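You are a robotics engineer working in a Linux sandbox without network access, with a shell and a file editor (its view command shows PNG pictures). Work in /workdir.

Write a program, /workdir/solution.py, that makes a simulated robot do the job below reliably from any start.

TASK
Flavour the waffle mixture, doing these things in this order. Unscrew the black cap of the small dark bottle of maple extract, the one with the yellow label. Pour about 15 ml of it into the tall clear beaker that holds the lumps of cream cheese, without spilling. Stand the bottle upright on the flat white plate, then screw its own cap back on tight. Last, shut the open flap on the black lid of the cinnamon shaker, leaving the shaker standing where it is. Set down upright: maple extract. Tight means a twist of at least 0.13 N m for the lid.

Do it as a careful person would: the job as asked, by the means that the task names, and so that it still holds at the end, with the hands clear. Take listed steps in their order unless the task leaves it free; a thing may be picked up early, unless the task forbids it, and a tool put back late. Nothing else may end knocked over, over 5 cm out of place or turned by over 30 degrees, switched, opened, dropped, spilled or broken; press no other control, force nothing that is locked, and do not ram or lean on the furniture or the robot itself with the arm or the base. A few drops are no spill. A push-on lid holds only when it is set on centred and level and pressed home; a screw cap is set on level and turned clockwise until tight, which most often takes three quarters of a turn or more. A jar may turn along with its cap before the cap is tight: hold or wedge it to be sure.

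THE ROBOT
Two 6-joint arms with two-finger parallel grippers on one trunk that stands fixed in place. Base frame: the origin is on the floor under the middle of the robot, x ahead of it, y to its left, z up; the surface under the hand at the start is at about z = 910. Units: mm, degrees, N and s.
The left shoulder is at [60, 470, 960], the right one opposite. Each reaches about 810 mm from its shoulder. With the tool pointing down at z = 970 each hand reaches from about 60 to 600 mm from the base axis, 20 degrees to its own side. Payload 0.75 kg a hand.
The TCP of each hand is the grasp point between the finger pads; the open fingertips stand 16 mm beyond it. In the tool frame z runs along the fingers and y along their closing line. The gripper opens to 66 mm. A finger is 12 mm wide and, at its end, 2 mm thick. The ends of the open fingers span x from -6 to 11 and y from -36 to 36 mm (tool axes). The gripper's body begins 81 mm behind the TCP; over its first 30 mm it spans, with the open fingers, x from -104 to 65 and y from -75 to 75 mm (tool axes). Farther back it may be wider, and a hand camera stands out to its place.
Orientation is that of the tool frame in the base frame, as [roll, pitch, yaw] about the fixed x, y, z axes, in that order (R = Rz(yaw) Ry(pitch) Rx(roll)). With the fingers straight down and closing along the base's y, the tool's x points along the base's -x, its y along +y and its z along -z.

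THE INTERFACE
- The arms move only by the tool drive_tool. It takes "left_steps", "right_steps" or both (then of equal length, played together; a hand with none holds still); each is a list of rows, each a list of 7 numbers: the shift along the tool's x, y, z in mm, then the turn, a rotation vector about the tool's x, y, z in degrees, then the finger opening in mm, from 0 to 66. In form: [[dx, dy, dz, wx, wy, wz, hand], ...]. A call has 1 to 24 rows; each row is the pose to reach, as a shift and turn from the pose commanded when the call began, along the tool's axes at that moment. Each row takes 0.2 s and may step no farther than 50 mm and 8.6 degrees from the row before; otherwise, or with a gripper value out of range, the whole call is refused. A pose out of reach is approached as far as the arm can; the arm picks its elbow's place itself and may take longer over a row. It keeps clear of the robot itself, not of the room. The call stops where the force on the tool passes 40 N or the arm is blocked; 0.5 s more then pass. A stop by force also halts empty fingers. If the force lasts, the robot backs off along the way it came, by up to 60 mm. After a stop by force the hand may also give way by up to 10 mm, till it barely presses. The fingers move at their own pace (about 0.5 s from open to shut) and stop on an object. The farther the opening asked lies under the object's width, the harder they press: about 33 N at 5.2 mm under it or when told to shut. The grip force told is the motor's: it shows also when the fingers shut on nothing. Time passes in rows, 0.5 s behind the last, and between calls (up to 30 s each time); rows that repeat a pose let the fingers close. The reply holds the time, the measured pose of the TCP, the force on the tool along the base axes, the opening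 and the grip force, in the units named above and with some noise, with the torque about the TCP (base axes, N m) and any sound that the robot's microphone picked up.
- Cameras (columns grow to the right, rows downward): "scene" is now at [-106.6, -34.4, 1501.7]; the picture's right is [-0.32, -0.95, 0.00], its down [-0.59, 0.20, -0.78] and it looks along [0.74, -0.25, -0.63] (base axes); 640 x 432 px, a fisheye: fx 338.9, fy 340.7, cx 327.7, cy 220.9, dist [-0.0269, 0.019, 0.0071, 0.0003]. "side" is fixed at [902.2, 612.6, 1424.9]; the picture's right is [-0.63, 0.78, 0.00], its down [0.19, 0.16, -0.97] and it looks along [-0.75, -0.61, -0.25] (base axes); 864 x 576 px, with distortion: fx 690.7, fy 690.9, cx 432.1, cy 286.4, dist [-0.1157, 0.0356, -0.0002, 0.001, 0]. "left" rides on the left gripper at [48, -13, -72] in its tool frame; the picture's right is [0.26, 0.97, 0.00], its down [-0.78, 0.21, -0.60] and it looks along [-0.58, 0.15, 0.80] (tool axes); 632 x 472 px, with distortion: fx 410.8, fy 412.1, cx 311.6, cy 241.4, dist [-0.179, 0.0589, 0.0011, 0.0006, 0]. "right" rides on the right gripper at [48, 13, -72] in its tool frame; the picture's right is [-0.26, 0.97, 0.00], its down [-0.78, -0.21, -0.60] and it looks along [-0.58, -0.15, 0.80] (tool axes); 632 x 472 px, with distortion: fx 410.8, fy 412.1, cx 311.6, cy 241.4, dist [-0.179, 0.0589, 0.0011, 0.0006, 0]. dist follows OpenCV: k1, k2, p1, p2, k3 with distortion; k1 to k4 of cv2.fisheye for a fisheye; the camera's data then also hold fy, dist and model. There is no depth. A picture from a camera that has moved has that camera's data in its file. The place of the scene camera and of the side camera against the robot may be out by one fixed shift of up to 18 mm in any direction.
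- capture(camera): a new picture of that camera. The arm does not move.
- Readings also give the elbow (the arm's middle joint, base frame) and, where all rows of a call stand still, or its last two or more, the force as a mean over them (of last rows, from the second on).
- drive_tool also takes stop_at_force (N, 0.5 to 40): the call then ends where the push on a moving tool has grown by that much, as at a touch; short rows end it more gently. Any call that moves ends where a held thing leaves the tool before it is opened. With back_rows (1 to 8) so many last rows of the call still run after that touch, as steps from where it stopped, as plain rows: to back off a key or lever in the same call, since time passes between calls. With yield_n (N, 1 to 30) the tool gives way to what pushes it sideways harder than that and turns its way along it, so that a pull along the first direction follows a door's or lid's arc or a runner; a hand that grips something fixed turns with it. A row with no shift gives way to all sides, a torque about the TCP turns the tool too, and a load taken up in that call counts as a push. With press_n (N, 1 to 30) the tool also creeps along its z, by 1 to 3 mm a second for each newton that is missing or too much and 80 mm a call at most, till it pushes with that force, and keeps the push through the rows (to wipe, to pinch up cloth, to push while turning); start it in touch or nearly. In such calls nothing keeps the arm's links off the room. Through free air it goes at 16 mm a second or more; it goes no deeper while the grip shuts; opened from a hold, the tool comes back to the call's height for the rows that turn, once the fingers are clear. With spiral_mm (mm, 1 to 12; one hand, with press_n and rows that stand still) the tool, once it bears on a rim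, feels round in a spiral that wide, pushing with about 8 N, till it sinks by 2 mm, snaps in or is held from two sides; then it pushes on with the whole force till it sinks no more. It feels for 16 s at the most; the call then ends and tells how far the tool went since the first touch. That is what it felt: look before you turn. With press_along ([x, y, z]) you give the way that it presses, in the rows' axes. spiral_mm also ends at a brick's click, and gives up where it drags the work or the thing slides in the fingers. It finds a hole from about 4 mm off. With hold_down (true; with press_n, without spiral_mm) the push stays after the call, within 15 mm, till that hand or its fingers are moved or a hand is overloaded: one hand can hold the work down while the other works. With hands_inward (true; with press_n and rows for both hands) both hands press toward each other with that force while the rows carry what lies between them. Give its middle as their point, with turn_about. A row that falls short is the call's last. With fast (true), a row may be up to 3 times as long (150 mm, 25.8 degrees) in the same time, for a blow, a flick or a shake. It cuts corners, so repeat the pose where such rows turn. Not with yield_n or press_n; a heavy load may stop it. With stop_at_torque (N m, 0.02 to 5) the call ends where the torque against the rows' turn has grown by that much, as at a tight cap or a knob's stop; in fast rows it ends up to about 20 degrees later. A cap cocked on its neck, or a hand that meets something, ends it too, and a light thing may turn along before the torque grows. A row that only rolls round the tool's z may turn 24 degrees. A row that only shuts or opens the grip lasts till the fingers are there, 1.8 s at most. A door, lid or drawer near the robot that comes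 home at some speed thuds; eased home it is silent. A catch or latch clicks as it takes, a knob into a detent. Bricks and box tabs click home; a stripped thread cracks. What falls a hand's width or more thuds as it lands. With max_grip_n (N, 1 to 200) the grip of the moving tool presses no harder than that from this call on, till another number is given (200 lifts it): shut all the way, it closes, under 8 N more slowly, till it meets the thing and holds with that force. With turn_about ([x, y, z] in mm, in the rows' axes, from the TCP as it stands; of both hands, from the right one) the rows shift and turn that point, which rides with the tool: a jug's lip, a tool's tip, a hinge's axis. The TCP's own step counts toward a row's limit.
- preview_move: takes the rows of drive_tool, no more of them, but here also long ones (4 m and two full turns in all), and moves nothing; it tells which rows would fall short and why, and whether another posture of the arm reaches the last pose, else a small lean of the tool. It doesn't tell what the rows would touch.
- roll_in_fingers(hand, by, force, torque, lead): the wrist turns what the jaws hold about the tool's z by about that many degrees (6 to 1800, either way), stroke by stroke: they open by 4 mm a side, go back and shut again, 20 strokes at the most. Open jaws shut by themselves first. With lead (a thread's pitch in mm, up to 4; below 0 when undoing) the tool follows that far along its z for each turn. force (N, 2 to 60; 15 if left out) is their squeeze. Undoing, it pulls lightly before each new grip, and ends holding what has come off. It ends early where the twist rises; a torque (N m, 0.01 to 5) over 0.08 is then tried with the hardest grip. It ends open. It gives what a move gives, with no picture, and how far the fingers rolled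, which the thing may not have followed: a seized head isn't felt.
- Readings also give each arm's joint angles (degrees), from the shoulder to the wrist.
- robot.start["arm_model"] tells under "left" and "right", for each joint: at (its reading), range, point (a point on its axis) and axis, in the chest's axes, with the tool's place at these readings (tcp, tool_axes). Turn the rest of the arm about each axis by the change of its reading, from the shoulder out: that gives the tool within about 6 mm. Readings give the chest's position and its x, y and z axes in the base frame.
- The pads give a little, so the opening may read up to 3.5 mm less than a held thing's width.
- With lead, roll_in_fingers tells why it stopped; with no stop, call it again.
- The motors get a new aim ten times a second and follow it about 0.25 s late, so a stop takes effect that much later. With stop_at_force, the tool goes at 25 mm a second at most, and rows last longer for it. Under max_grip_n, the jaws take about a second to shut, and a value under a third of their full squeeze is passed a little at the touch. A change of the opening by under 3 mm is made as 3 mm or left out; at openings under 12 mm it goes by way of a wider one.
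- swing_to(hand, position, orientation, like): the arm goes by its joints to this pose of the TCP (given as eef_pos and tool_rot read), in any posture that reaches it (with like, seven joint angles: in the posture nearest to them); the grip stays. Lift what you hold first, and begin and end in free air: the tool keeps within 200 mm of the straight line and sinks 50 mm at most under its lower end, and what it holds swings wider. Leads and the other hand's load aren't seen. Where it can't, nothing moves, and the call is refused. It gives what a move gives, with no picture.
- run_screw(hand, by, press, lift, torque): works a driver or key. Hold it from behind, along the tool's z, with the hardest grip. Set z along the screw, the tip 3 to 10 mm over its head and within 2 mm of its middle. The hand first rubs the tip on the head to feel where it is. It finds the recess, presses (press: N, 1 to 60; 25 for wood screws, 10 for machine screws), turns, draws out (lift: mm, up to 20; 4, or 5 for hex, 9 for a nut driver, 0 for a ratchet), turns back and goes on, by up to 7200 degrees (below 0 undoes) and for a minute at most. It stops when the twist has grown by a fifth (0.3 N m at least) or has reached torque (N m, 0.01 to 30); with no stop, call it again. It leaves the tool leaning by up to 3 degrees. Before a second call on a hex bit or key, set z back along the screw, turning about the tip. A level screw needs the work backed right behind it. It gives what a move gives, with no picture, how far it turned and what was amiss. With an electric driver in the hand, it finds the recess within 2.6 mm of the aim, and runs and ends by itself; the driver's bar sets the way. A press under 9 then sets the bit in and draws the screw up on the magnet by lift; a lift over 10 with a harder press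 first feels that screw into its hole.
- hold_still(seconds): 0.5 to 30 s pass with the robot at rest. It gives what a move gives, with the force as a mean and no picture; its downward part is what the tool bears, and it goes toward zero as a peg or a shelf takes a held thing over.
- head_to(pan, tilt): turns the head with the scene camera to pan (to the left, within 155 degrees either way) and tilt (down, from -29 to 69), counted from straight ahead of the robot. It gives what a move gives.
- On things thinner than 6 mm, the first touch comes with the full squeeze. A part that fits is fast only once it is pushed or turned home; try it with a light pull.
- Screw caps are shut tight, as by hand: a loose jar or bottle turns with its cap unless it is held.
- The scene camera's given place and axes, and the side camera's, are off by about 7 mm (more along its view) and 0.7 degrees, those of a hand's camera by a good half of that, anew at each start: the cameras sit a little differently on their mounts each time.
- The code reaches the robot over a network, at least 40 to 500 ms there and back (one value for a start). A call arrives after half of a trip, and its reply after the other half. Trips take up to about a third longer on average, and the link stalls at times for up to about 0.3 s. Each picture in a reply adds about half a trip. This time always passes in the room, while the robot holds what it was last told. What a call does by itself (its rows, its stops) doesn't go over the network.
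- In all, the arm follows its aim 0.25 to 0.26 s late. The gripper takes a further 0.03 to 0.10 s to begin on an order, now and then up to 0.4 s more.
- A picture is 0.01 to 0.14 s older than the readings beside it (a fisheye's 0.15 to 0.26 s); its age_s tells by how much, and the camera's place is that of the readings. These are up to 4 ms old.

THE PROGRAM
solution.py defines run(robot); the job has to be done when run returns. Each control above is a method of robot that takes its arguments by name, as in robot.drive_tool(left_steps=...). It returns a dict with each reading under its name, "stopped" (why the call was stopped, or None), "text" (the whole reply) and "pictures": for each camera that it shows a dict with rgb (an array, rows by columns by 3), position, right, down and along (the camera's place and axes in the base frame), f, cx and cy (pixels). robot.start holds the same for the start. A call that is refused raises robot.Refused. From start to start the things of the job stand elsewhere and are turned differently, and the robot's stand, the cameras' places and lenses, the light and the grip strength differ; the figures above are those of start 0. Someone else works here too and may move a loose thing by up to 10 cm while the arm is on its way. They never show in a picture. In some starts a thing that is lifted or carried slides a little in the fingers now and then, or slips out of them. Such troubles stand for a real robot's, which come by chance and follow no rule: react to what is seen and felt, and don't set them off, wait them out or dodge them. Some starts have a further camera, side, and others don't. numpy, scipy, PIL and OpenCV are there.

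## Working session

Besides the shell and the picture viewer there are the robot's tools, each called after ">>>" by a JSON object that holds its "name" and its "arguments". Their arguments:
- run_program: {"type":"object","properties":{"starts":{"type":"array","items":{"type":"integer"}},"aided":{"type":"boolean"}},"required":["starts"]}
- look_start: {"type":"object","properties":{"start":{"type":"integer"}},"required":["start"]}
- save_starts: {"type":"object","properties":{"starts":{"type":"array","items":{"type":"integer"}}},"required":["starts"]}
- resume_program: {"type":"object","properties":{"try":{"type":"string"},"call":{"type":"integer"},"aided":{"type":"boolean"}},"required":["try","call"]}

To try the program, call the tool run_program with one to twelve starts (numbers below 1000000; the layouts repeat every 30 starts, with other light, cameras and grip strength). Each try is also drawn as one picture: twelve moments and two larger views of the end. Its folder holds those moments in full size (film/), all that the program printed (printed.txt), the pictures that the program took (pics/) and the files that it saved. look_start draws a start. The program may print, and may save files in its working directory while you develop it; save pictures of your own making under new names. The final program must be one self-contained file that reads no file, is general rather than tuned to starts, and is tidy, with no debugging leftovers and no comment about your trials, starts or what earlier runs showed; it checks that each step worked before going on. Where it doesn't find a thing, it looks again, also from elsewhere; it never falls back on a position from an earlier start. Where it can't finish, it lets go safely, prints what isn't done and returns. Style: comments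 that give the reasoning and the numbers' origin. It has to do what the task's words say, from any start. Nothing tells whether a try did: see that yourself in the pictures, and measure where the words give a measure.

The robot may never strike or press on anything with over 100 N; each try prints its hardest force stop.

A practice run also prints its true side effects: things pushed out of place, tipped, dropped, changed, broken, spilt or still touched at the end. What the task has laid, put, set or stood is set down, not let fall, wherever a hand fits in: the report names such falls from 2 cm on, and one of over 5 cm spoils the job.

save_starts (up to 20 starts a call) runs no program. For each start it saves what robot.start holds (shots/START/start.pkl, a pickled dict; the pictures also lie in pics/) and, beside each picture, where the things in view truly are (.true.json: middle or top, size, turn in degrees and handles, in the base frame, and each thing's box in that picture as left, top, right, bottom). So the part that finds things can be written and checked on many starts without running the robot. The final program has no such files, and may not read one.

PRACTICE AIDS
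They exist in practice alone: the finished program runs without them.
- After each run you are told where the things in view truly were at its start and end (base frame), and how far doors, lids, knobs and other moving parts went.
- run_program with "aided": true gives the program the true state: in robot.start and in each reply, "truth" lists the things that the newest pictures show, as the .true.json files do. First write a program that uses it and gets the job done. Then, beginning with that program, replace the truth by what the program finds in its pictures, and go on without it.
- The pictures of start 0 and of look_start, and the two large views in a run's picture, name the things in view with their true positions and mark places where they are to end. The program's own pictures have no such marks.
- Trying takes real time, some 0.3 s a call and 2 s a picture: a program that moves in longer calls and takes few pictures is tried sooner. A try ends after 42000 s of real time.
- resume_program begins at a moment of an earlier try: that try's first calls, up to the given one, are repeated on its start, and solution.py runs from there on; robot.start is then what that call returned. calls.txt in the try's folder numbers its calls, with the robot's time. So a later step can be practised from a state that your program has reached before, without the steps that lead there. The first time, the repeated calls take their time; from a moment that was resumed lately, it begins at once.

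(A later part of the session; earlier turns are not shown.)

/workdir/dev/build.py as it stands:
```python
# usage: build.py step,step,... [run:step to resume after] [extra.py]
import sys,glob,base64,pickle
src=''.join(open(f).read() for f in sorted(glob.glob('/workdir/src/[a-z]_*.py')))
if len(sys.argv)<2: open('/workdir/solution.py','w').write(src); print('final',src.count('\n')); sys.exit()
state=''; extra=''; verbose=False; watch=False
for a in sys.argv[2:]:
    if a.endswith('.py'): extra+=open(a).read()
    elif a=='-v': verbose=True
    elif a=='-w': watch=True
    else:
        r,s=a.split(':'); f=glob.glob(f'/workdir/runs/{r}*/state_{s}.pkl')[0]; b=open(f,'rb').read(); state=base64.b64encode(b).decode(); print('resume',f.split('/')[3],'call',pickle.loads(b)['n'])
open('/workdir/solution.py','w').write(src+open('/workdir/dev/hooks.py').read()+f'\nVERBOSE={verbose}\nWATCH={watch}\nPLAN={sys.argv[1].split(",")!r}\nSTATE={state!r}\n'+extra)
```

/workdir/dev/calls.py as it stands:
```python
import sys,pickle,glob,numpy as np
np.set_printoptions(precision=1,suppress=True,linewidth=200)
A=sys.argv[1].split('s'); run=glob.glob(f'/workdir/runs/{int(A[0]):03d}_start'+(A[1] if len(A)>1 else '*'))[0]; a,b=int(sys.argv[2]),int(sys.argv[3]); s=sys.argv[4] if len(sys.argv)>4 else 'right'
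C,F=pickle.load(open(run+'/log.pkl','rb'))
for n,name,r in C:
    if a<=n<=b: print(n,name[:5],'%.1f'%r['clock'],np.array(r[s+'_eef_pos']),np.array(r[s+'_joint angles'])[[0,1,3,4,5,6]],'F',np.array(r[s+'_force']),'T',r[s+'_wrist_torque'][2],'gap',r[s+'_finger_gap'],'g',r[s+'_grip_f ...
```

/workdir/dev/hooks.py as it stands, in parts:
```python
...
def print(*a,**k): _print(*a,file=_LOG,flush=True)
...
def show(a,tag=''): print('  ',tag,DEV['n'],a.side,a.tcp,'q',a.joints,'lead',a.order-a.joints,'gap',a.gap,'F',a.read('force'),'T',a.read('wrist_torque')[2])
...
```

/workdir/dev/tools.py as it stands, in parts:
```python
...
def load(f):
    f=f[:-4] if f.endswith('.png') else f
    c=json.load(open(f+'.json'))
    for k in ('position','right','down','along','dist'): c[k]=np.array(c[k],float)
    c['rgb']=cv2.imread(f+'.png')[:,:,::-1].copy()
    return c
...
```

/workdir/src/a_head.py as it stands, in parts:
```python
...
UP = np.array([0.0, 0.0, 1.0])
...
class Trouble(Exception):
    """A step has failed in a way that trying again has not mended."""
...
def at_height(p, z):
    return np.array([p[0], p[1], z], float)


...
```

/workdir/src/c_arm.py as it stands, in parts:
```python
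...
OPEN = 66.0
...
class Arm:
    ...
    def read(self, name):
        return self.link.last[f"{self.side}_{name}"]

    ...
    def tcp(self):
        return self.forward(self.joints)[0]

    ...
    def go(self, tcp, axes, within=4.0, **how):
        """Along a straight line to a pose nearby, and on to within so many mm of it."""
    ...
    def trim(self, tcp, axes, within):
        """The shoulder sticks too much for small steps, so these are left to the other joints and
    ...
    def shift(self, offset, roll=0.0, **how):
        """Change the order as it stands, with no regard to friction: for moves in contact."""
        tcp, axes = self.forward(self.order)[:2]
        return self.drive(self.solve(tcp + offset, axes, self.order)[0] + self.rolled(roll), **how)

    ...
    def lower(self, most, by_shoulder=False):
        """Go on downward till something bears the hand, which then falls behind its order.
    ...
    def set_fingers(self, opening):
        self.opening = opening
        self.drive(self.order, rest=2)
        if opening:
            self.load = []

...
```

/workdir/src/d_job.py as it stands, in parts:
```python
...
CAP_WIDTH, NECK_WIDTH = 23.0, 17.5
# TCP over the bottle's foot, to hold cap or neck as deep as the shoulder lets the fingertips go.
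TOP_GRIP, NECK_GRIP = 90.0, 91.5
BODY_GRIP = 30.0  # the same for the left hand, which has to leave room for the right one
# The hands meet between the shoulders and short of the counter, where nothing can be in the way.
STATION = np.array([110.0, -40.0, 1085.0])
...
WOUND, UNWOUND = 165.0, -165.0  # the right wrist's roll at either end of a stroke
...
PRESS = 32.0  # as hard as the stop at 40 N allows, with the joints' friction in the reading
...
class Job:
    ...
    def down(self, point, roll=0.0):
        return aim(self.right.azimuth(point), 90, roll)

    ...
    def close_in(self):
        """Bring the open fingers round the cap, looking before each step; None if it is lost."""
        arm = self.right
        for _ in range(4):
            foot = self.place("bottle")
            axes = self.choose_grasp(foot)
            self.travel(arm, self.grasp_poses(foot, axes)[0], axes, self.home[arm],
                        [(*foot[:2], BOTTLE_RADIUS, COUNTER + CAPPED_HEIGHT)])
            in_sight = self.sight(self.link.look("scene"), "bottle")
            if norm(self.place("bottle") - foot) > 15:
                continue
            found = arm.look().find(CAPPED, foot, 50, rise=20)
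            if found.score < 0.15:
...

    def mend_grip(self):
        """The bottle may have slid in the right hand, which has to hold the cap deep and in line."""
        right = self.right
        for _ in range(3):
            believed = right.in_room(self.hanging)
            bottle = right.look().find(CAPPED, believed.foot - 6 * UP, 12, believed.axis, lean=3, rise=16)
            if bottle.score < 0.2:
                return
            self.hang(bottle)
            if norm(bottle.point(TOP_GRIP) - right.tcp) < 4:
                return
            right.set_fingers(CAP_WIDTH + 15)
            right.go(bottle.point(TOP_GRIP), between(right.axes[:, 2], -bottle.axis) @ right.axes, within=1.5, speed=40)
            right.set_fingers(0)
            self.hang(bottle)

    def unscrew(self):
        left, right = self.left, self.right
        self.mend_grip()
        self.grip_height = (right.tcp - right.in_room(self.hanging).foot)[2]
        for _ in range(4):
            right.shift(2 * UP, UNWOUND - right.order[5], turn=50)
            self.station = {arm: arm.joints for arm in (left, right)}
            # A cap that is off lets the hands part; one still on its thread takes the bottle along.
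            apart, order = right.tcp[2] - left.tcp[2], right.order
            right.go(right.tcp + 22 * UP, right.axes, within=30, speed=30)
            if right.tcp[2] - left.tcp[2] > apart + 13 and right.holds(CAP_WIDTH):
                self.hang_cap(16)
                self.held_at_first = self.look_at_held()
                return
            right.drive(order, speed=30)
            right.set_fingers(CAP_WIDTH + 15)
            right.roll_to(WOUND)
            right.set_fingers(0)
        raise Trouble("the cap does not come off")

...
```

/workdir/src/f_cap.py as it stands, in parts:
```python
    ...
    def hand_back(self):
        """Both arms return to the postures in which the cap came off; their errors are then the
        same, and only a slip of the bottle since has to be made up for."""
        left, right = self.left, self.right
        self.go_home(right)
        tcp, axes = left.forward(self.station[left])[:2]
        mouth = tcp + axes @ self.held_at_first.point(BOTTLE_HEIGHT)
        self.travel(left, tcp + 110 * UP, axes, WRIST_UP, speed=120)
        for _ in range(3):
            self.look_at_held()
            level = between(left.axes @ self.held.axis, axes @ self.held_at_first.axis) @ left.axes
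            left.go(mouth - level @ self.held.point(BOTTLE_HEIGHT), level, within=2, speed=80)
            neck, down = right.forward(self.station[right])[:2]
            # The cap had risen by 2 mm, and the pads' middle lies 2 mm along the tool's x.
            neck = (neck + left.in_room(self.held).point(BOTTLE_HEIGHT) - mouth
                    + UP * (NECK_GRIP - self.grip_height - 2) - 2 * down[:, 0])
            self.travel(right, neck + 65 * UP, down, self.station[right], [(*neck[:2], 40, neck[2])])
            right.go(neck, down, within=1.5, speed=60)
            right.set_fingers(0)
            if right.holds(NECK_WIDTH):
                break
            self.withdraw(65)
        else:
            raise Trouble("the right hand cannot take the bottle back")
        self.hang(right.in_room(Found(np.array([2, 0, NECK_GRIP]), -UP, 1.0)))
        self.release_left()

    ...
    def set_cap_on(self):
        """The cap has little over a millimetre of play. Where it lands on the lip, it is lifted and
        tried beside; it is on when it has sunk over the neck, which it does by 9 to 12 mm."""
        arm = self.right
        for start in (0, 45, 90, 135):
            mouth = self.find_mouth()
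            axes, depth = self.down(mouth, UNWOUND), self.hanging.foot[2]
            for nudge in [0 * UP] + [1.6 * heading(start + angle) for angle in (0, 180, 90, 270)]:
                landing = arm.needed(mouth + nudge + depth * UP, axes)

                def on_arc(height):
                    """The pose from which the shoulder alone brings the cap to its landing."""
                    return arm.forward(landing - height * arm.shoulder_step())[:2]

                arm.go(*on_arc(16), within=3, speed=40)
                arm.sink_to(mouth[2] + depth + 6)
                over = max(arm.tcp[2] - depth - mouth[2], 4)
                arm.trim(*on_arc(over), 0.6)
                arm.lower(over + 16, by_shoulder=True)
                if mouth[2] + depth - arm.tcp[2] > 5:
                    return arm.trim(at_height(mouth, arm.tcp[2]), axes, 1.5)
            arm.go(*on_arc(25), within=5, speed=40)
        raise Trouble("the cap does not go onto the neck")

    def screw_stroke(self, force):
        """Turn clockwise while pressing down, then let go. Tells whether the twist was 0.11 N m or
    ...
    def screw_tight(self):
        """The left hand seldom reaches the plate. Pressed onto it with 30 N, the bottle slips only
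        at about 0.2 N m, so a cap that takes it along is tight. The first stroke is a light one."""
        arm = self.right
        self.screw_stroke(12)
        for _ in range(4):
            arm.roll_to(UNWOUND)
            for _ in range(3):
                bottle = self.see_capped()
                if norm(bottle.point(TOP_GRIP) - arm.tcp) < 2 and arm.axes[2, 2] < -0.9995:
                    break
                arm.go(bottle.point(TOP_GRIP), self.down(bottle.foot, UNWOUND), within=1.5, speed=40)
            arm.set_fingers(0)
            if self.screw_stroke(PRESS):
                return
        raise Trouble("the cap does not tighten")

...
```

```bash
cd /workdir; python3 - <<'E'
import re
p='src/d_job.py'; s=open(p).read()
a=s.index('    def mend_grip(self):'); b=s.index('        for _ in range(4):\n            right.shift(2 * UP')
s=s[:a]+'''    def mend_grip(self):
        """The bottle may have slid in the right hand, and black on black a camera tells the depth of
        the grip only to 5 mm. So the fingers, barely open, feel down the cap for the bottle's shoulder.
        Gives how far the right TCP would be over the left one at the bottle's foot."""
        left, right = self.left, self.right
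        right.set_fingers(CAP_WIDTH + 4)
        if not right.lower(30):
            raise Trouble("the right hand does not find the bottle's shoulder")
        foot = right.tcp - SHOULDER_GRIP * UP - left.tcp
        for _ in range(2):  # the left hand comes back up as it is unloaded
            right.go(left.tcp + foot + TOP_GRIP * UP, self.down(STATION, WOUND), within=1.5, speed=40)
        right.set_fingers(0)
        return foot[2]

    def unscrew(self):
        left, right = self.left, self.right
        foot = self.mend_grip()
'''+s[b:]
s=s.replace('''            apart, order = right.tcp[2] - left.tcp[2], right.order
''','''            apart, order = right.tcp[2] - left.tcp[2], right.order
            self.grip_height = apart - foot
''')
s=s.replace('''TOP_GRIP, NECK_GRIP = 90.0, 91.5
''','''TOP_GRIP, NECK_GRIP = 90.0, 91.5
SHOULDER_GRIP = 83.5  # the same where fingertips 27 mm apart meet the shoulder
''')
open(p,'w').write(s)
p='src/e_pour.py'; s=open(p).read()
s=s.replace('''            # The cap had risen by 2 mm, and the pads' middle lies 2 mm along the tool's x.
''','''            # The pads' middle lies 2 mm along the tool's x.
''').replace("UP * (NECK_GRIP - self.grip_height - 2)","UP * (NECK_GRIP - self.grip_height)")
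open(p,'w').write(s)
p='src/f_cap.py'; s=open(p).read()
s=s.replace("return arm.trim(at_height(mouth, arm.tcp[2]), axes, 1.5)","return arm.set_fingers(OPEN)")
s=s.replace('''        self.screw_stroke(12)
        for _ in range(4):
''','''        for force in (12, PRESS, PRESS, PRESS, PRESS):
''').replace("if self.screw_stroke(PRESS):","if self.screw_stroke(force) and force == PRESS:")
open(p,'w').write(s)
p='dev/x4.py'; s=open(p).read()
s+='''
_sd=Job.set_down
def _sd2(self,*a):
    r=_sd(self,*a); print('   stood',r); return r
Job.set_down=_sd2
_mg=Job.mend_grip
def _mg2(self):
    b=self.right.tcp[2]-self.left.tcp[2]; r=_mg(self); print('   grip was %.1f now %.1f'%(b-r,self.right.tcp[2]-self.left.tcp[2]-r)); show(self.left); return r
Job.mend_grip=_mg2
'''
open(p,'w').write(s)
E
cat > dev/sum.py <<'E'
# short summary of runs: sum.py first last
import sys,glob,re
for n in range(int(sys.argv[1]),int(sys.argv[-1])+1):
  for run in sorted(glob.glob(f'/workdir/runs/{n:03d}_start*')):
    try: L=open(run+'/log.txt').read().split('\n')
    except Exception: print(run,'no log'); continue
    out=[]
    for l in L:
        if 'STOP' in l or 'FAIL' in l or ('>' in l[:6] and 'stopped' not in l): out.append(l.strip()[:150])
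        elif 'grip was' in l: out.append(l.strip())
        elif 'stood' in l: out.append('stood %.1f'%float(l.split()[-1].strip(']')))
        elif 'hang_cap' in l: out.append('hc'+l.split()[-1])
    low={}
    for l in L:
        m=re.match(r"\s+find \(\d+, '(\w+)'\) (\w+) ([\d.]+)",l)
        if m: low[m[2]]=min(low.get(m[2],9),float(m[3]))
    i=[k for k,l in enumerate(L) if l.startswith('== pick_cap')]; j=[k for k,l in enumerate(L) if l.startswith('== set_cap_on')]
    land=sum('lower' in l for l in L[i[0]:j[0]]) if i and j else None
    last=[l for l in L if l.startswith('==')]
    print(run.split('/')[-1],'|',' | '.join(out),'| landings',land,'| low',low,'|',last[-1][:40] if last else '')
E
python3 dev/sum.py 33; python3 dev/build.py fetch_bottle,hand_to_left,unscrew,park_cap,stand_on_plate,pick_cap,set_cap_on,screw_tight,finish,shut_flap dev/x4.py
```

```text
033_start5 | hc16.0 | hc18.4 | hc20.3 | > 256 heard: click | landings 3 | low {'CAPPED': 0.32, 'LABELLED': 0.56, 'BEAKER': 0.84, 'PLATE_RIM': 0.76, 'CAP': 0.75, 'UNCAPPED': 0.33, 'CAP_TOP': 0.38, 'LID': 0.99} | == shut_flap call 259 t 455.7 real 60 ma
```

>>> {"name": "run_program", "arguments": {"starts": [2,3], "aided": true}}

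```text
start 2: the program ran to its end; ended at 125 s after 80 calls; force stops 0; side effects: extract is still touched; picture: runs/036_start2/film.png
truly, at the start (base frame, mm): maple extract bottle middle [265.0, -144.0, 955.0], turned -91.0 degrees; mixing beaker middle [316.0, 0.0, 1005.0], turned 110.0 degrees; side plate middle [335.0, -310.0, 920.0], turned -104.0 degrees; cinnamon shaker flap middle [379.0, 180.0, 1055.0], turned to 88.0 degrees (shut 0.0, open 110.0); tongs middle [514.0, -431.0, 925.0], turned -90.0 degrees; cinnamon shaker cap middle [380.0, 180.0, 1029.0], turned -90.0 degrees; cereal bowl middle [564.0, 377.0, 962.0], turned -90.0 degrees; cinnamon shaker middle [380.0, 180.0, 972.0], turned -90.0 degrees; lid middle [265.0, -144.0, 995.0], turned -91.0 degrees; stick blender middle [575.0, -341.0, 940.0], turned -90.0 degrees; blender button middle [575.0, -232.0, 969.0], slid to -0.0 (shut 0.0, open 3.0)
truly, at the end (base frame, mm): maple extract bottle middle [98.0, -32.0, 1026.0], turned 161.0 degrees; mixing beaker middle [316.0, 0.0, 1005.0], turned 110.0 degrees; side plate middle [335.0, -310.0, 920.0], turned -104.0 degrees; cinnamon shaker flap middle [379.0, 180.0, 1055.0], turned to 88.0 degrees (shut 0.0, open 110.0); lid middle [98.0, -34.0, 1066.0], turned 161.0 degrees; cream cheese lump middle [317.0, -4.0, 939.0]; cream cheese slice middle [329.0, 4.0, 971.0]; cinnamon shaker middle [380.0, 180.0, 972.0], turned -90.0 degrees; cinnamon shaker cap middle [380.0, 180.0, 1029.0], turned -90.0 degrees; sweetener bottle cap middle [518.0, -15.0, 917.0], turned -90.0 degrees
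truly, parts that move: cinnamon shaker flap turns from 0 (shut) to 110 (open) degrees: 88 at the start, 88 to 88 on the way, 88 at the end; blender button slides from 0 (shut) to 3 (open) mm: -0 at the start, -0 to -0 on the way, -0 at the end; left gadget drawer slides from 0 (shut) to 360 (open) mm: 0 at the start, 0 to 0 on the way, 0 at the end; cutlery drawer slides from 0 (shut) to 360 (open) mm: 0 at the start, 0 to 0 on the way, 0 at the end; right gadget drawer slides from 0 (shut) to 360 (open) mm: 0 at the start, 0 to 0 on the way, 0 at the end; blender beater disc turns from 0 (shut) to 360 (open) degrees: -0 at the start, -0 to -0 on the way, -0 at the end
as lost what it held")
<run_path>.Slipped: the right hand has lost what it held

start 3: the program ran to its end; ended at 145 s after 84 calls; force stops 0; side effects: extract is still touched; picture: runs/036_start3/film.png
truly, at the start (base frame, mm): maple extract bottle middle [457.0, 2.0, 955.0], turned 72.0 degrees; mixing beaker middle [496.0, 120.0, 1005.0], turned 5.0 degrees; side plate middle [385.0, -221.0, 920.0], turned 52.0 degrees; cinnamon shaker flap middle [429.0, 230.0, 1055.0], turned to 88.0 degrees (shut 0.0, open 110.0); cinnamon shaker cap middle [430.0, 230.0, 1029.0], turned -90.0 degrees; cinnamon shaker middle [430.0, 230.0, 972.0], turned -90.0 degrees; tongs middle [564.0, -381.0, 925.0], turned -90.0 degrees; cereal bowl middle [614.0, 427.0, 962.0], turned -90.0 degrees
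truly, at the end (base frame, mm): maple extract bottle middle [104.0, -38.0, 1022.0], turned -58.0 degrees; mixing beaker middle [496.0, 120.0, 1005.0], turned 5.0 degrees; side plate middle [385.0, -221.0, 920.0], turned 52.0 degrees; cinnamon shaker flap middle [429.0, 230.0, 1055.0], turned to 88.0 degrees (shut 0.0, open 110.0); lid middle [104.0, -39.0, 1062.0], turned -58.0 degrees; cream cheese slice middle [497.0, 106.0, 971.0]; cream cheese lump middle [492.0, 120.0, 939.0]; cinnamon shaker middle [430.0, 230.0, 972.0], turned -90.0 degrees; cinnamon shaker cap middle [430.0, 230.0, 1029.0], turned -90.0 degrees
truly, parts that move: cinnamon shaker flap turns from 0 (shut) to 110 (open) degrees: 88 at the start, 88 to 88 on the way, 88 at the end; blender button slides from 0 (shut) to 3 (open) mm: -0 at the start, -0 to -0 on the way, -0 at the end; left gadget drawer slides from 0 (shut) to 360 (open) mm: 0 at the start, 0 to 0 on the way, 0 at the end; right gadget drawer slides from 0 (shut) to 360 (open) mm: 0 at the start, 0 to 0 on the way, 0 at the end; blender beater disc turns from 0 (shut) to 360 (open) degrees: -0 at the start, -0 to -0 on the way, -0 at the end
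as lost what it held")
<run_path>.Slipped: the right hand has lost what it held
```

```bash
cd /workdir; for s in 2 3; do tail -14 runs/036_start$s/log.txt | cut -c1-220; done; python3 dev/calls.py 36s2 28 48 | cut -c1-150;  python3 dev/calls.py 36s2 28 48 left | cut -c1-150 | awk 'NR%2==0'
```

```text
   find (49, 'right') CAPPED 0.56 [ 394.  -655.6  910.7] d [ 0.3 -0.1  0.4] lean [-0.2  0.2]
   fingers 0 50 right [ 393.2 -654.5  999.1] q [-28.9   5.4  95.   -0.1  80.1  -0.4] lead [-0.2  0.2  0.3 -0.3 -0.3  0. ] gap 21.9 F [4.2, -1.6, 8.0] T -0.03
== fetch_bottle call 54 t 89.9 real 154 maple  [102.0, -38.0, 1034.0] y161.0 t1 | lid [101.0, -38.0, 1074.0] y161.0 t1 | rel 0
   find (57, 'left') LABELLED 0.87 [ 87.3 -38.1 980.5] d [-22.8   5.3  -9.4] lean [-2.8  0.4]
   find (60, 'left') LABELLED 0.86 [ 88.2 -36.2 981.9] d [0.8 1.9 1.4] lean [-3.2 -1.5]
   find (62, 'left') LABELLED 0.67 [ 90.  -34.4 982.4] d [1.9 1.9 0.5] lean [-3.3 -2.7]
   fingers 0 67 left [  88.3  -35.6 1011.6] q [ 88.4   9.8 129.    5.7 -46.5  -7.4] lead [ 0.3 -1.6  0.  -0.1 -0.3  0.1] gap 37.5 F [0.4, -13.2, -1.9] T 0.2
== hand_to_left call 67 t 112.0 real 50 maple  [98.0, -34.0, 1034.0] y161.0 t1 | lid [98.0, -35.0, 1074.0] y161.0 t1 | rel 0
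   fingers 27 68 right [ 105.7  -38.5 1078.3] q [ 84.2  16.   65.1  -0.5  99.6 165.6] lead [-0.4 -0.3 -0.6  0.2 -0.1 -0.4] gap 26.7 F [-1.2, -9.7, -7.7] T 0.02
   lower 76 True [ 105.7  -38.5 1078.3] by [ -0.    0.8 -13.7] 
   STOP 77 stopped in row 1 (right hand): the held thing left the tool; the commanded pose is now the measured one
FAIL unscrew [('unscrew', 1053), ('_mg2', 1594), ('mend_grip', 1047), ('go', 644), ('move', 625), ('drive', 607), ('fell_short', 616)] <run_path>.Slipped: the right hand has lost what it held
    77 left [  87.4  -32.7 1004.4] q [ 88.4   9.7 129.7   5.4 -45.6  -7. ] lead [ 0.3 -1.5 -0.6  0.2 -1.3 -0.2] gap 37.2 F [0.6, -2.4, -0.7] T -0.06
    77 right [ 105.1  -37.7 1067.7] q [ 84.2  15.7  67.7  -0.3  97.2 165.5] lead [0. 0. 0. 0. 0. 0.] gap 26.4 F [-0.5, -4.9, -4.4] T -0.01
   find (54, 'right') CAPPED 0.55 [ 432.6 -563.8  911.6] d [0.1 0.7 0.3] lean [-0.1  0.1]
   fingers 0 55 right [ 432.3 -563.6  999.4] q [-14.2   5.8  94.4   0.2  80.1  -0.5] lead [-0.2  0.3  0.2 -0.3 -0.   0. ] gap 21.4 F [-1.6, 1.2, 5.0] T 0.0
== fetch_bottle call 59 t 108.8 real 163 maple  [104.0, -41.0, 1036.0] y-58.0 t0 | lid [104.0, -40.0, 1076.0] y-58.0 t0 | rel 0
   find (62, 'left') LABELLED 0.95 [  95.6  -46.2 1001.5] d [-13.2  -4.1  10.5] lean [0.5 3.2]
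   find (65, 'left') LABELLED 0.94 [ 96.  -43.9 999.5] d [ 0.5  2.2 -2.1] lean [0.9 1.7]
   find (67, 'left') LABELLED 0.83 [ 96.4 -42.9 999.4] d [ 0.3  1.  -0.1] lean [0.9 1.8]
   fingers 0 69 left [  97.3  -43.2 1028.7] q [ 86.7  10.3 127.1   3.  -48.8  -0.9] lead [-0.  -0.2 -0.   0.4 -0.3 -0.2] gap 35.5 F [0.6, 1.7, 5.2] T -0.13
== hand_to_left call 69 t 129.2 real 45 maple  [103.0, -38.0, 1036.0] y-58.0 t0 | lid [103.0, -38.0, 1076.0] y-58.0 t0 | rel 0
   fingers 27 70 right [ 108.5  -38.4 1078.9] q [ 83.7  16.6  64.1  -0.3 100.6 165.3] lead [-0.3 -0.8  0.1  0.8 -0.4 -0.1] gap 27.7 F [-1.7, -10.3, -7.7] T 0.02
   lower 80 True [ 108.5  -38.4 1078.9] by [  0.7  -0.4 -22.5] 
   STOP 81 stopped in row 3 (right hand): the held thing left the tool; the commanded pose is now the measured one
FAIL unscrew [('unscrew', 1053), ('_mg2', 1594), ('mend_grip', 1047), ('go', 644), ('move', 625), ('drive', 607), ('fell_short', 616)] <run_path>.Slipped: the right hand has lost what it held
    81 left [  97.4  -42.9 1015. ] q [ 86.8  11.4 127.5   3.3 -48.7  -1.2] lead [-0.1 -1.4 -0.4 -0.  -0.4  0.1] gap 35.5 F [0.3, -0.3, 3.0] T -0.01
    81 right [ 109.   -39.6 1061.4] q [ 83.6  15.2  69.6  -0.2  95.6 165.3] lead [0. 0. 0. 0. 0. 0.] gap 26.9 F [-0.8, -10.1, -5.4] T -0.01
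28 drive 47.0 [ 392.4 -648.4 1009.2] [-29.   -5.1 107.    1.7  63.4  -0.8] F [ 3.9 -2.1  6.5] T 0.0 gap 21.9 g 33.5
29 drive 47.9 [ 392.6 -648.5 1007.2] [-29.   -5.1 107.4   1.7  62.8  -0.8] F [ 2.5 -0.3  6.6] T -0.01 gap 21.9 g 33.0
30 drive 48.8 [ 392.8 -648.5 1005.3] [-29.   -5.  107.7   1.7  62.2  -0.8] F [ 1.7 -0.2  6.6] T 0.0 gap 21.9 g 32.8
31 drive 49.7 [ 392.4 -648.4 1002.2] [-29.   -4.9 108.2   1.7  61.7  -0.8] F [ 0.9 -1.1  6.8] T -0.01 gap 21.9 g 33.0
32 drive 50.7 [ 392.4 -648.2  999.7] [-29.   -4.9 108.6   1.7  61.2  -0.8] F [ 2.5 -1.4  5.7] T 0.01 gap 21.9 g 33.3
33 drive 51.6 [ 392.  -648.2  997.1] [-29.   -4.8 109.2   1.7  60.6  -0.8] F [ 3.3 -1.8  9.3] T -0.01 gap 21.9 g 33.1
34 drive 52.5 [ 393.1 -648.8  996.7] [-29.   -4.8 109.3   1.7  60.1  -0.8] F [ 2.3 -2.1 11.7] T -0.01 gap 21.9 g 32.9
35 drive 53.4 [ 392.9 -648.7  996.8] [-29.   -4.8 109.2   1.7  60.2  -0.8] F [-5.3  2.7 -0.7] T 0.01 gap 21.9 g 33.1
36 drive 55.4 [ 392.8 -648.7  996.7] [-29.   -4.8 109.3   1.7  60.2  -0.8] F [ 1.9 -2.2  1.3] T -0.01 gap 35.7 g 0.1
37 drive 57.5 [ 371.1 -640.4 1073.7] [-29.6 -10.8 100.8   1.7  74.8  -0.7] F [ 0.4  0.9 -9.4] T 0.0 gap 35.7 g 0.1
38 drive 59.9 [ 371.  -640.6 1074.5] [-29.7 -10.9 100.6   1.6  74.9  -0.7] F [ 2.6 -1.5  2.4] T 0.04 gap 65.7 g 0.1
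40 drive 63.1 [ 370.5 -654.6 1099.3] [-30.9   0.7  81.6   0.4  97.5   0. ] F [-12.7   9.2 -10.6] T 0.02 gap 65.7 g 0.0
43 drive 67.9 [ 367.9 -637.9 1095.2] [-29.8  -0.6  84.1   2.   97.6   0. ] F [13.4 -9.2  6.7] T -0.03 gap 65.7 g 0.0
46 drive 72.7 [ 387.6 -643.8 1044.1] [-29.    2.9  89.5   1.9  88.6  -0.1] F [ 1.5 -1.9  8.1] T 0.0 gap 65.7 g 0.0
48 drive 75.1 [ 395.  -648.3 1001.4] [-28.9   5.3  94.7   1.7  81.   -0.4] F [ 4.  -0.5  7.2] T -0.03 gap 65.7 g 0.2
29 drive 47.9 [ 300.7  470.5 1157.9] [ -0.3 -19.1  90.8   0.1 109.   -0.2] F [ 0.6  0.5 -0.5] T 0.0 gap 66.0 g 0.1
31 drive 49.7 [ 300.7  470.5 1157.9] [ -0.3 -19.1  90.8   0.1 109.   -0.2] F [-0.9 -0.5  0. ] T 0.04 gap 66.0 g 0.1
33 drive 51.6 [ 300.7  470.5 1157.9] [ -0.3 -19.1  90.8   0.1 109.   -0.2] F [-0.8 -0.3  0.9] T 0.03 gap 66.0 g 0.1
35 drive 53.4 [ 300.7  470.5 1157.9] [ -0.3 -19.1  90.8   0.1 109.   -0.2] F [ 0.7  0.5 -0.4] T 0.0 gap 66.0 g 0.2
37 drive 57.5 [ 300.7  470.5 1157.9] [ -0.3 -19.1  90.8   0.1 109.   -0.2] F [-0.3 -0.6  0.3] T 0.03 gap 66.0 g 0.0
40 drive 63.1 [ 300.7  470.5 1157.8] [ -0.3 -19.1  90.8   0.1 109.   -0.2] F [ 1.4 -0.6  0. ] T 0.02 gap 66.0 g 0.0
46 drive 72.7 [ 300.7  470.5 1157.8] [ -0.3 -19.1  90.8   0.1 109.   -0.2] F [-0.1 -0.2  0. ] T 0.03 gap 66.0 g 0.0
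```

```bash
cd /workdir; python3 - <<'E'
p='src/d_job.py'; s=open(p).read()
s=s.replace('''left.tcp
        for _ in range(2):  # the left hand''','''left.tcp
        right.set_fingers(CAP_WIDTH + 15)
        for _ in range(2):  # the left hand''')
open(p,'w').write(s)
E
python3 dev/calls.py 36s2 62 77 left | cut -c1-150 | awk 'NR%2==0'; python3 dev/build.py fetch_bottle,hand_to_left,unscrew,park_cap,stand_on_plate,pick_cap,set_cap_on,screw_tight,finish,shut_flap dev/x4.py
```

```text
64 drive 108.7 [  89.2  -37.5 1010. ] [ 88.3  10.1 128.7   5.6 -46.3  -7.3] F [-0.4 -7.3 -6. ] T -0.01 gap 66.0 g 0.0
66 drive 110.5 [  87.8  -36.1 1012.2] [ 88.4  10.  129.    5.5 -47.2  -7.1] F [  0.5 -11.9  -7.7] T 0.1 gap 66.0 g 0.1
68 drive 113.8 [  87.6  -35.  1010.7] [ 88.4   9.7 129.2   5.5 -46.5  -7.2] F [  0.  -10.   -1.4] T 0.12 gap 37.5 g 33.2
70 drive 115.6 [  87.6  -34.6 1009.5] [ 88.4   9.7 129.3   5.5 -46.3  -7.2] F [ 0.3 -9.1 -1.8] T 0.01 gap 37.5 g 32.9
72 drive 117.4 [  88.1  -33.2 1006.5] [ 88.4   9.7 129.6   5.6 -45.9  -7.2] F [ 0.  -4.6 -2.1] T 0.04 gap 37.5 g 32.4
74 drive 119.7 [  87.9  -32.6 1004.3] [ 88.4   9.7 129.7   5.5 -45.7  -7. ] F [ 0.5 -2.4 -2.2] T 0.02 gap 37.5 g 32.9
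76 drive 121.6 [  87.8  -32.5 1003.8] [ 88.4   9.7 129.8   5.5 -45.6  -7. ] F [ 1.2 -2.5  0. ] T 0.06 gap 37.5 g 33.2
```

>>> {"name": "run_program", "arguments": {"starts": [2,6], "aided": true}}

```text
start 2: the program ran to its end; ended at 122 s after 75 calls; force stops 0; side effects: extract is still touched; picture: runs/037_start2/film.png
truly, at the start (base frame, mm): maple extract bottle middle [265.0, -144.0, 955.0], turned -91.0 degrees; mixing beaker middle [316.0, 0.0, 1005.0], turned 110.0 degrees; side plate middle [335.0, -310.0, 920.0], turned -104.0 degrees; cinnamon shaker flap middle [379.0, 180.0, 1055.0], turned to 88.0 degrees (shut 0.0, open 110.0); tongs middle [514.0, -431.0, 925.0], turned -90.0 degrees; cinnamon shaker cap middle [380.0, 180.0, 1029.0], turned -90.0 degrees; cereal bowl middle [564.0, 377.0, 962.0], turned -90.0 degrees; cinnamon shaker middle [380.0, 180.0, 972.0], turned -90.0 degrees; lid middle [265.0, -144.0, 995.0], turned -91.0 degrees; stick blender middle [575.0, -341.0, 940.0], turned -90.0 degrees; blender button middle [575.0, -232.0, 969.0], slid to -0.0 (shut 0.0, open 3.0)
truly, at the end (base frame, mm): maple extract bottle middle [99.0, -34.0, 1025.0], turned 160.0 degrees; mixing beaker middle [316.0, 0.0, 1005.0], turned 110.0 degrees; side plate middle [335.0, -310.0, 920.0], turned -104.0 degrees; cinnamon shaker flap middle [379.0, 180.0, 1055.0], turned to 88.0 degrees (shut 0.0, open 110.0); lid middle [99.0, -35.0, 1065.0], turned 160.0 degrees; cream cheese lump middle [317.0, -4.0, 939.0]; cream cheese slice middle [329.0, 4.0, 971.0]; cinnamon shaker middle [380.0, 180.0, 972.0], turned -90.0 degrees; cinnamon shaker cap middle [380.0, 180.0, 1029.0], turned -90.0 degrees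; sweetener bottle cap middle [518.0, -15.0, 917.0], turned -90.0 degrees
truly, parts that move: cinnamon shaker flap turns from 0 (shut) to 110 (open) degrees: 88 at the start, 88 to 88 on the way, 88 at the end; blender button slides from 0 (shut) to 3 (open) mm: -0 at the start, -0 to -0 on the way, -0 at the end; left gadget drawer slides from 0 (shut) to 360 (open) mm: 0 at the start, 0 to 0 on the way, 0 at the end; cutlery drawer slides from 0 (shut) to 360 (open) mm: 0 at the start, 0 to 0 on the way, 0 at the end; right gadget drawer slides from 0 (shut) to 360 (open) mm: 0 at the start, 0 to 0 on the way, 0 at the end; blender beater disc turns from 0 (shut) to 360 (open) degrees: -0 at the start, -0 to -0 on the way, -0 at the end
as lost what it held")
<run_path>.Slipped: the right hand has lost what it held

start 6: the program ran to its end; ended at 79 s after 42 calls; force stops 0; side effects: extract is still touched; picture: runs/037_start6/film.png
truly, at the start (base frame, mm): maple extract bottle middle [355.0, -183.0, 955.0], turned -11.0 degrees; mixing beaker middle [326.0, 47.0, 1005.0], turned -166.0 degrees; side plate middle [390.0, -313.0, 920.0], turned 90.0 degrees; cinnamon shaker flap middle [379.0, 180.0, 1055.0], turned to 88.0 degrees (shut 0.0, open 110.0); tongs middle [514.0, -431.0, 925.0], turned -90.0 degrees; cinnamon shaker cap middle [380.0, 180.0, 1029.0], turned -90.0 degrees; lid middle [355.0, -183.0, 995.0], turned -11.0 degrees; cereal bowl middle [564.0, 377.0, 962.0], turned -90.0 degrees; cinnamon shaker middle [380.0, 180.0, 972.0], turned -90.0 degrees; stick blender middle [575.0, -341.0, 940.0], turned -90.0 degrees; blender button middle [575.0, -232.0, 969.0], slid to -0.0 (shut 0.0, open 3.0)
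truly, at the end (base frame, mm): maple extract bottle middle [118.0, -35.0, 1030.0], turned -138.0 degrees; mixing beaker middle [326.0, 47.0, 1005.0], turned -166.0 degrees; side plate middle [390.0, -313.0, 920.0], turned 90.0 degrees; cinnamon shaker flap middle [379.0, 180.0, 1055.0], turned to 88.0 degrees (shut 0.0, open 110.0); lid middle [118.0, -37.0, 1070.0], turned -138.0 degrees; cream cheese slice middle [323.0, 61.0, 971.0]; cream cheese lump middle [330.0, 48.0, 939.0]; cinnamon shaker cap middle [380.0, 180.0, 1029.0], turned -90.0 degrees; cinnamon shaker middle [380.0, 180.0, 972.0], turned -90.0 degrees; sweetener bottle cap middle [518.0, -15.0, 917.0], turned -90.0 degrees
truly, parts that move: cinnamon shaker flap turns from 0 (shut) to 110 (open) degrees: 88 at the start, 88 to 88 on the way, 88 at the end; blender button slides from 0 (shut) to 3 (open) mm: -0 at the start, -0 to -0 on the way, -0 at the end; left gadget drawer slides from 0 (shut) to 360 (open) mm: 0 at the start, 0 to 0 on the way, 0 at the end; cutlery drawer slides from 0 (shut) to 360 (open) mm: 0 at the start, 0 to 0 on the way, 0 at the end
as lost what it held")
<run_path>.Slipped: the right hand has lost what it held
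```

```bash
cd /workdir; python3 dev/sum.py 37
```

```text
037_start2 | stood 909.9 | STOP 72 stopped in row 1 (right hand): the held thing left the tool; the commanded pose is now the measured one | FAIL unscrew [('unscrew', 1054), ('_mg2', 1595), ('mend_grip', 1043), ('_l', 1516), ('lower', 725), ('drive', 607), ('fell_short', 616)] <run_path>.Sl | landings None | low {'CAPPED': 0.45, 'LABELLED': 0.67} | == hand_to_left call 64 t 111.5 real 43 
037_start6 | STOP 39 stopped in row 1 (right hand): the held thing left the tool; the commanded pose is now the measured one | FAIL unscrew [('unscrew', 1054), ('_mg2', 1595), ('mend_grip', 1043), ('_l', 1516), ('lower', 729), ('drive', 607), ('fell_short', 616)] <run_path>.Sl | landings None | low {'CAPPED': 0.42, 'LABELLED': 0.76} | == hand_to_left call 30 t 64.2 real 54 m
```

```bash
cd /workdir; cat > dev/rel.py <<'E'
import sys,pickle,glob,numpy as np
for spec in sys.argv[1:]:
    r,a,b=spec.split(':'); A=r.split('s'); run=glob.glob(f'/workdir/runs/{int(A[0]):03d}_start'+A[1])[0]
    C,F=pickle.load(open(run+'/log.pkl','rb'))
    print(r,' '.join('%d:%.1f/%.1f(%.1f)'%(n,c['right_eef_pos'][2]-c['left_eef_pos'][2],c['left_eef_pos'][2]-1000,c['right_finger_gap']) for n,_,c in C if int(a)<=n<=int(b)))
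E
python3 dev/rel.py 36s2:67:77 36s3:69:81 37s2:64:72 37s6:30:39
```

```text
36s2 67:66.6/11.6(21.9) 68:67.7/10.7(26.7) 69:67.5/10.6(26.7) 70:63.9/9.5(27.0) 71:61.6/7.8(27.0) 72:61.3/6.5(27.6) 73:61.5/4.6(27.3) 74:61.1/4.3(27.6) 75:60.8/4.0(27.6) 76:60.8/3.8(27.6) 77:63.4/4.4(26.4)
36s3 69:50.3/28.7(21.4) 70:51.4/27.6(27.7) 71:47.6/27.3(27.7) 72:44.5/26.4(27.7) 73:44.3/22.8(27.3) 74:44.2/20.0(27.7) 75:43.9/18.4(27.7) 76:44.0/16.9(27.7) 77:44.2/15.5(27.7) 78:43.9/14.2(28.1) 79:43.6/13.1(28.1) 80:43.7/12.7(28.5) 81:46.5/15.0(26.9)
37s2 64:65.1/14.4(21.9) 65:65.7/13.9(26.7) 66:66.0/13.7(26.7) 67:63.5/13.6(26.7) 68:60.4/13.2(27.0) 69:59.1/11.5(27.0) 70:58.6/9.7(27.6) 71:58.6/8.4(27.6) 72:61.9/5.2(22.8)
37s6 30:62.4/20.3(21.6) 31:62.7/20.0(26.6) 32:62.2/19.9(26.6) 33:57.7/20.0(26.6) 34:54.8/19.6(26.9) 35:54.6/18.5(27.4) 36:54.6/17.2(27.4) 37:54.4/16.0(27.7) 38:54.4/15.3(27.7) 39:56.6/14.3(27.2)
```

```bash
cd /workdir; python3 - <<'E'
p='src/d_job.py'; s=open(p).read()
a=s.index('    def mend_grip(self):'); b=s.index('        right.set_fingers(CAP_WIDTH + 15)\n        for _ in range(2):  # the left')
s=s[:a]+'''    def mend_grip(self):
        """The bottle may have slid in the right hand, and black on black a camera tells the depth of
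        the grip only to 5 mm. So the fingers, barely open, go down the cap till they meet the bottle's
        shoulder and the left hand gives way. Gives the right TCP's height over the left one's at
        which it would be level with the bottle's foot."""
        left, right = self.left, self.right
        right.set_fingers(CAP_WIDTH + 4)
        height, touch = left.tcp[2], right.tcp - left.tcp
        with contextlib.suppress(Slipped):  # the robot takes a touch that comes and goes for a lost hold
            for _ in range(16):
                right.shift(-2.5 * UP)
                touch = right.tcp - left.tcp
                if left.tcp[2] < height - 1.5:
                    break
            else:
                raise Trouble("the right hand does not find the bottle's shoulder")
        foot = touch - SHOULDER_GRIP * UP
'''+s[b:]
open(p,'w').write(s)
E
python3 dev/build.py fetch_bottle,hand_to_left,unscrew,park_cap,stand_on_plate,pick_cap,set_cap_on,screw_tight,finish,shut_flap dev/x4.py
```

```text
(no output)
```

>>> {"name": "run_program", "arguments": {"starts": [6], "aided": true}}

```text
start 6: the program ran to its end; ended at 374 s after 201 calls; force stops 0; side effects: none; picture: runs/038_start6/film.png
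truly, at the start (base frame, mm): maple extract bottle middle [355.0, -183.0, 955.0], turned -11.0 degrees; mixing beaker middle [326.0, 47.0, 1005.0], turned -166.0 degrees; side plate middle [390.0, -313.0, 920.0], turned 90.0 degrees; cinnamon shaker flap middle [379.0, 180.0, 1055.0], turned to 88.0 degrees (shut 0.0, open 110.0); tongs middle [514.0, -431.0, 925.0], turned -90.0 degrees; cinnamon shaker cap middle [380.0, 180.0, 1029.0], turned -90.0 degrees; lid middle [355.0, -183.0, 995.0], turned -11.0 degrees; cereal bowl middle [564.0, 377.0, 962.0], turned -90.0 degrees; cinnamon shaker middle [380.0, 180.0, 972.0], turned -90.0 degrees; stick blender middle [575.0, -341.0, 940.0], turned -90.0 degrees; blender button middle [575.0, -232.0, 969.0], slid to -0.0 (shut 0.0, open 3.0)
truly, at the end (base frame, mm): maple extract bottle middle [393.0, -310.0, 962.0], turned 140.0 degrees; mixing beaker middle [326.0, 47.0, 1005.0], turned -166.0 degrees; side plate middle [390.0, -313.0, 920.0], turned 90.0 degrees; cinnamon shaker flap middle [366.0, 180.0, 1041.0], turned to -0.0 degrees (shut 0.0, open 110.0); lid middle [393.0, -310.0, 1002.0], turned -72.0 degrees; tongs middle [514.0, -431.0, 925.0], turned -90.0 degrees; cinnamon shaker cap middle [380.0, 180.0, 1029.0], turned -90.0 degrees; cereal bowl middle [564.0, 377.0, 962.0], turned -90.0 degrees; cinnamon shaker middle [380.0, 180.0, 972.0], turned -90.0 degrees; stick blender middle [575.0, -341.0, 940.0], turned -90.0 degrees; blender button middle [575.0, -232.0, 969.0], slid to -0.0 (shut 0.0, open 3.0)
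truly, parts that move: cinnamon shaker flap turns from 0 (shut) to 110 (open) degrees: 88 at the start, -0 to 88 on the way, -0 at the end; blender button slides from 0 (shut) to 3 (open) mm: -0 at the start, -0 to -0 on the way, -0 at the end; left gadget drawer slides from 0 (shut) to 360 (open) mm: 0 at the start, 0 to 0 on the way, 0 at the end; cutlery drawer slides from 0 (shut) to 360 (open) mm: 0 at the start, 0 to 0 on the way, 0 at the end; right gadget drawer slides from 0 (shut) to 360 (open) mm: 0 at the start, 0 to 0 on the way, 0 at the end
```

```bash
cd /workdir; python3 dev/sum.py 38
```

```text
Traceback (most recent call last):
  File "/workdir/dev/sum.py", line 11, in <module>
    elif 'stood' in l: out.append('stood %.1f'%float(l.split()[-1].strip(']')))
                                               ~~~~~^^^^^^^^^^^^^^^^^^^^^^^^^^
ValueError: could not convert string to float: ''
```

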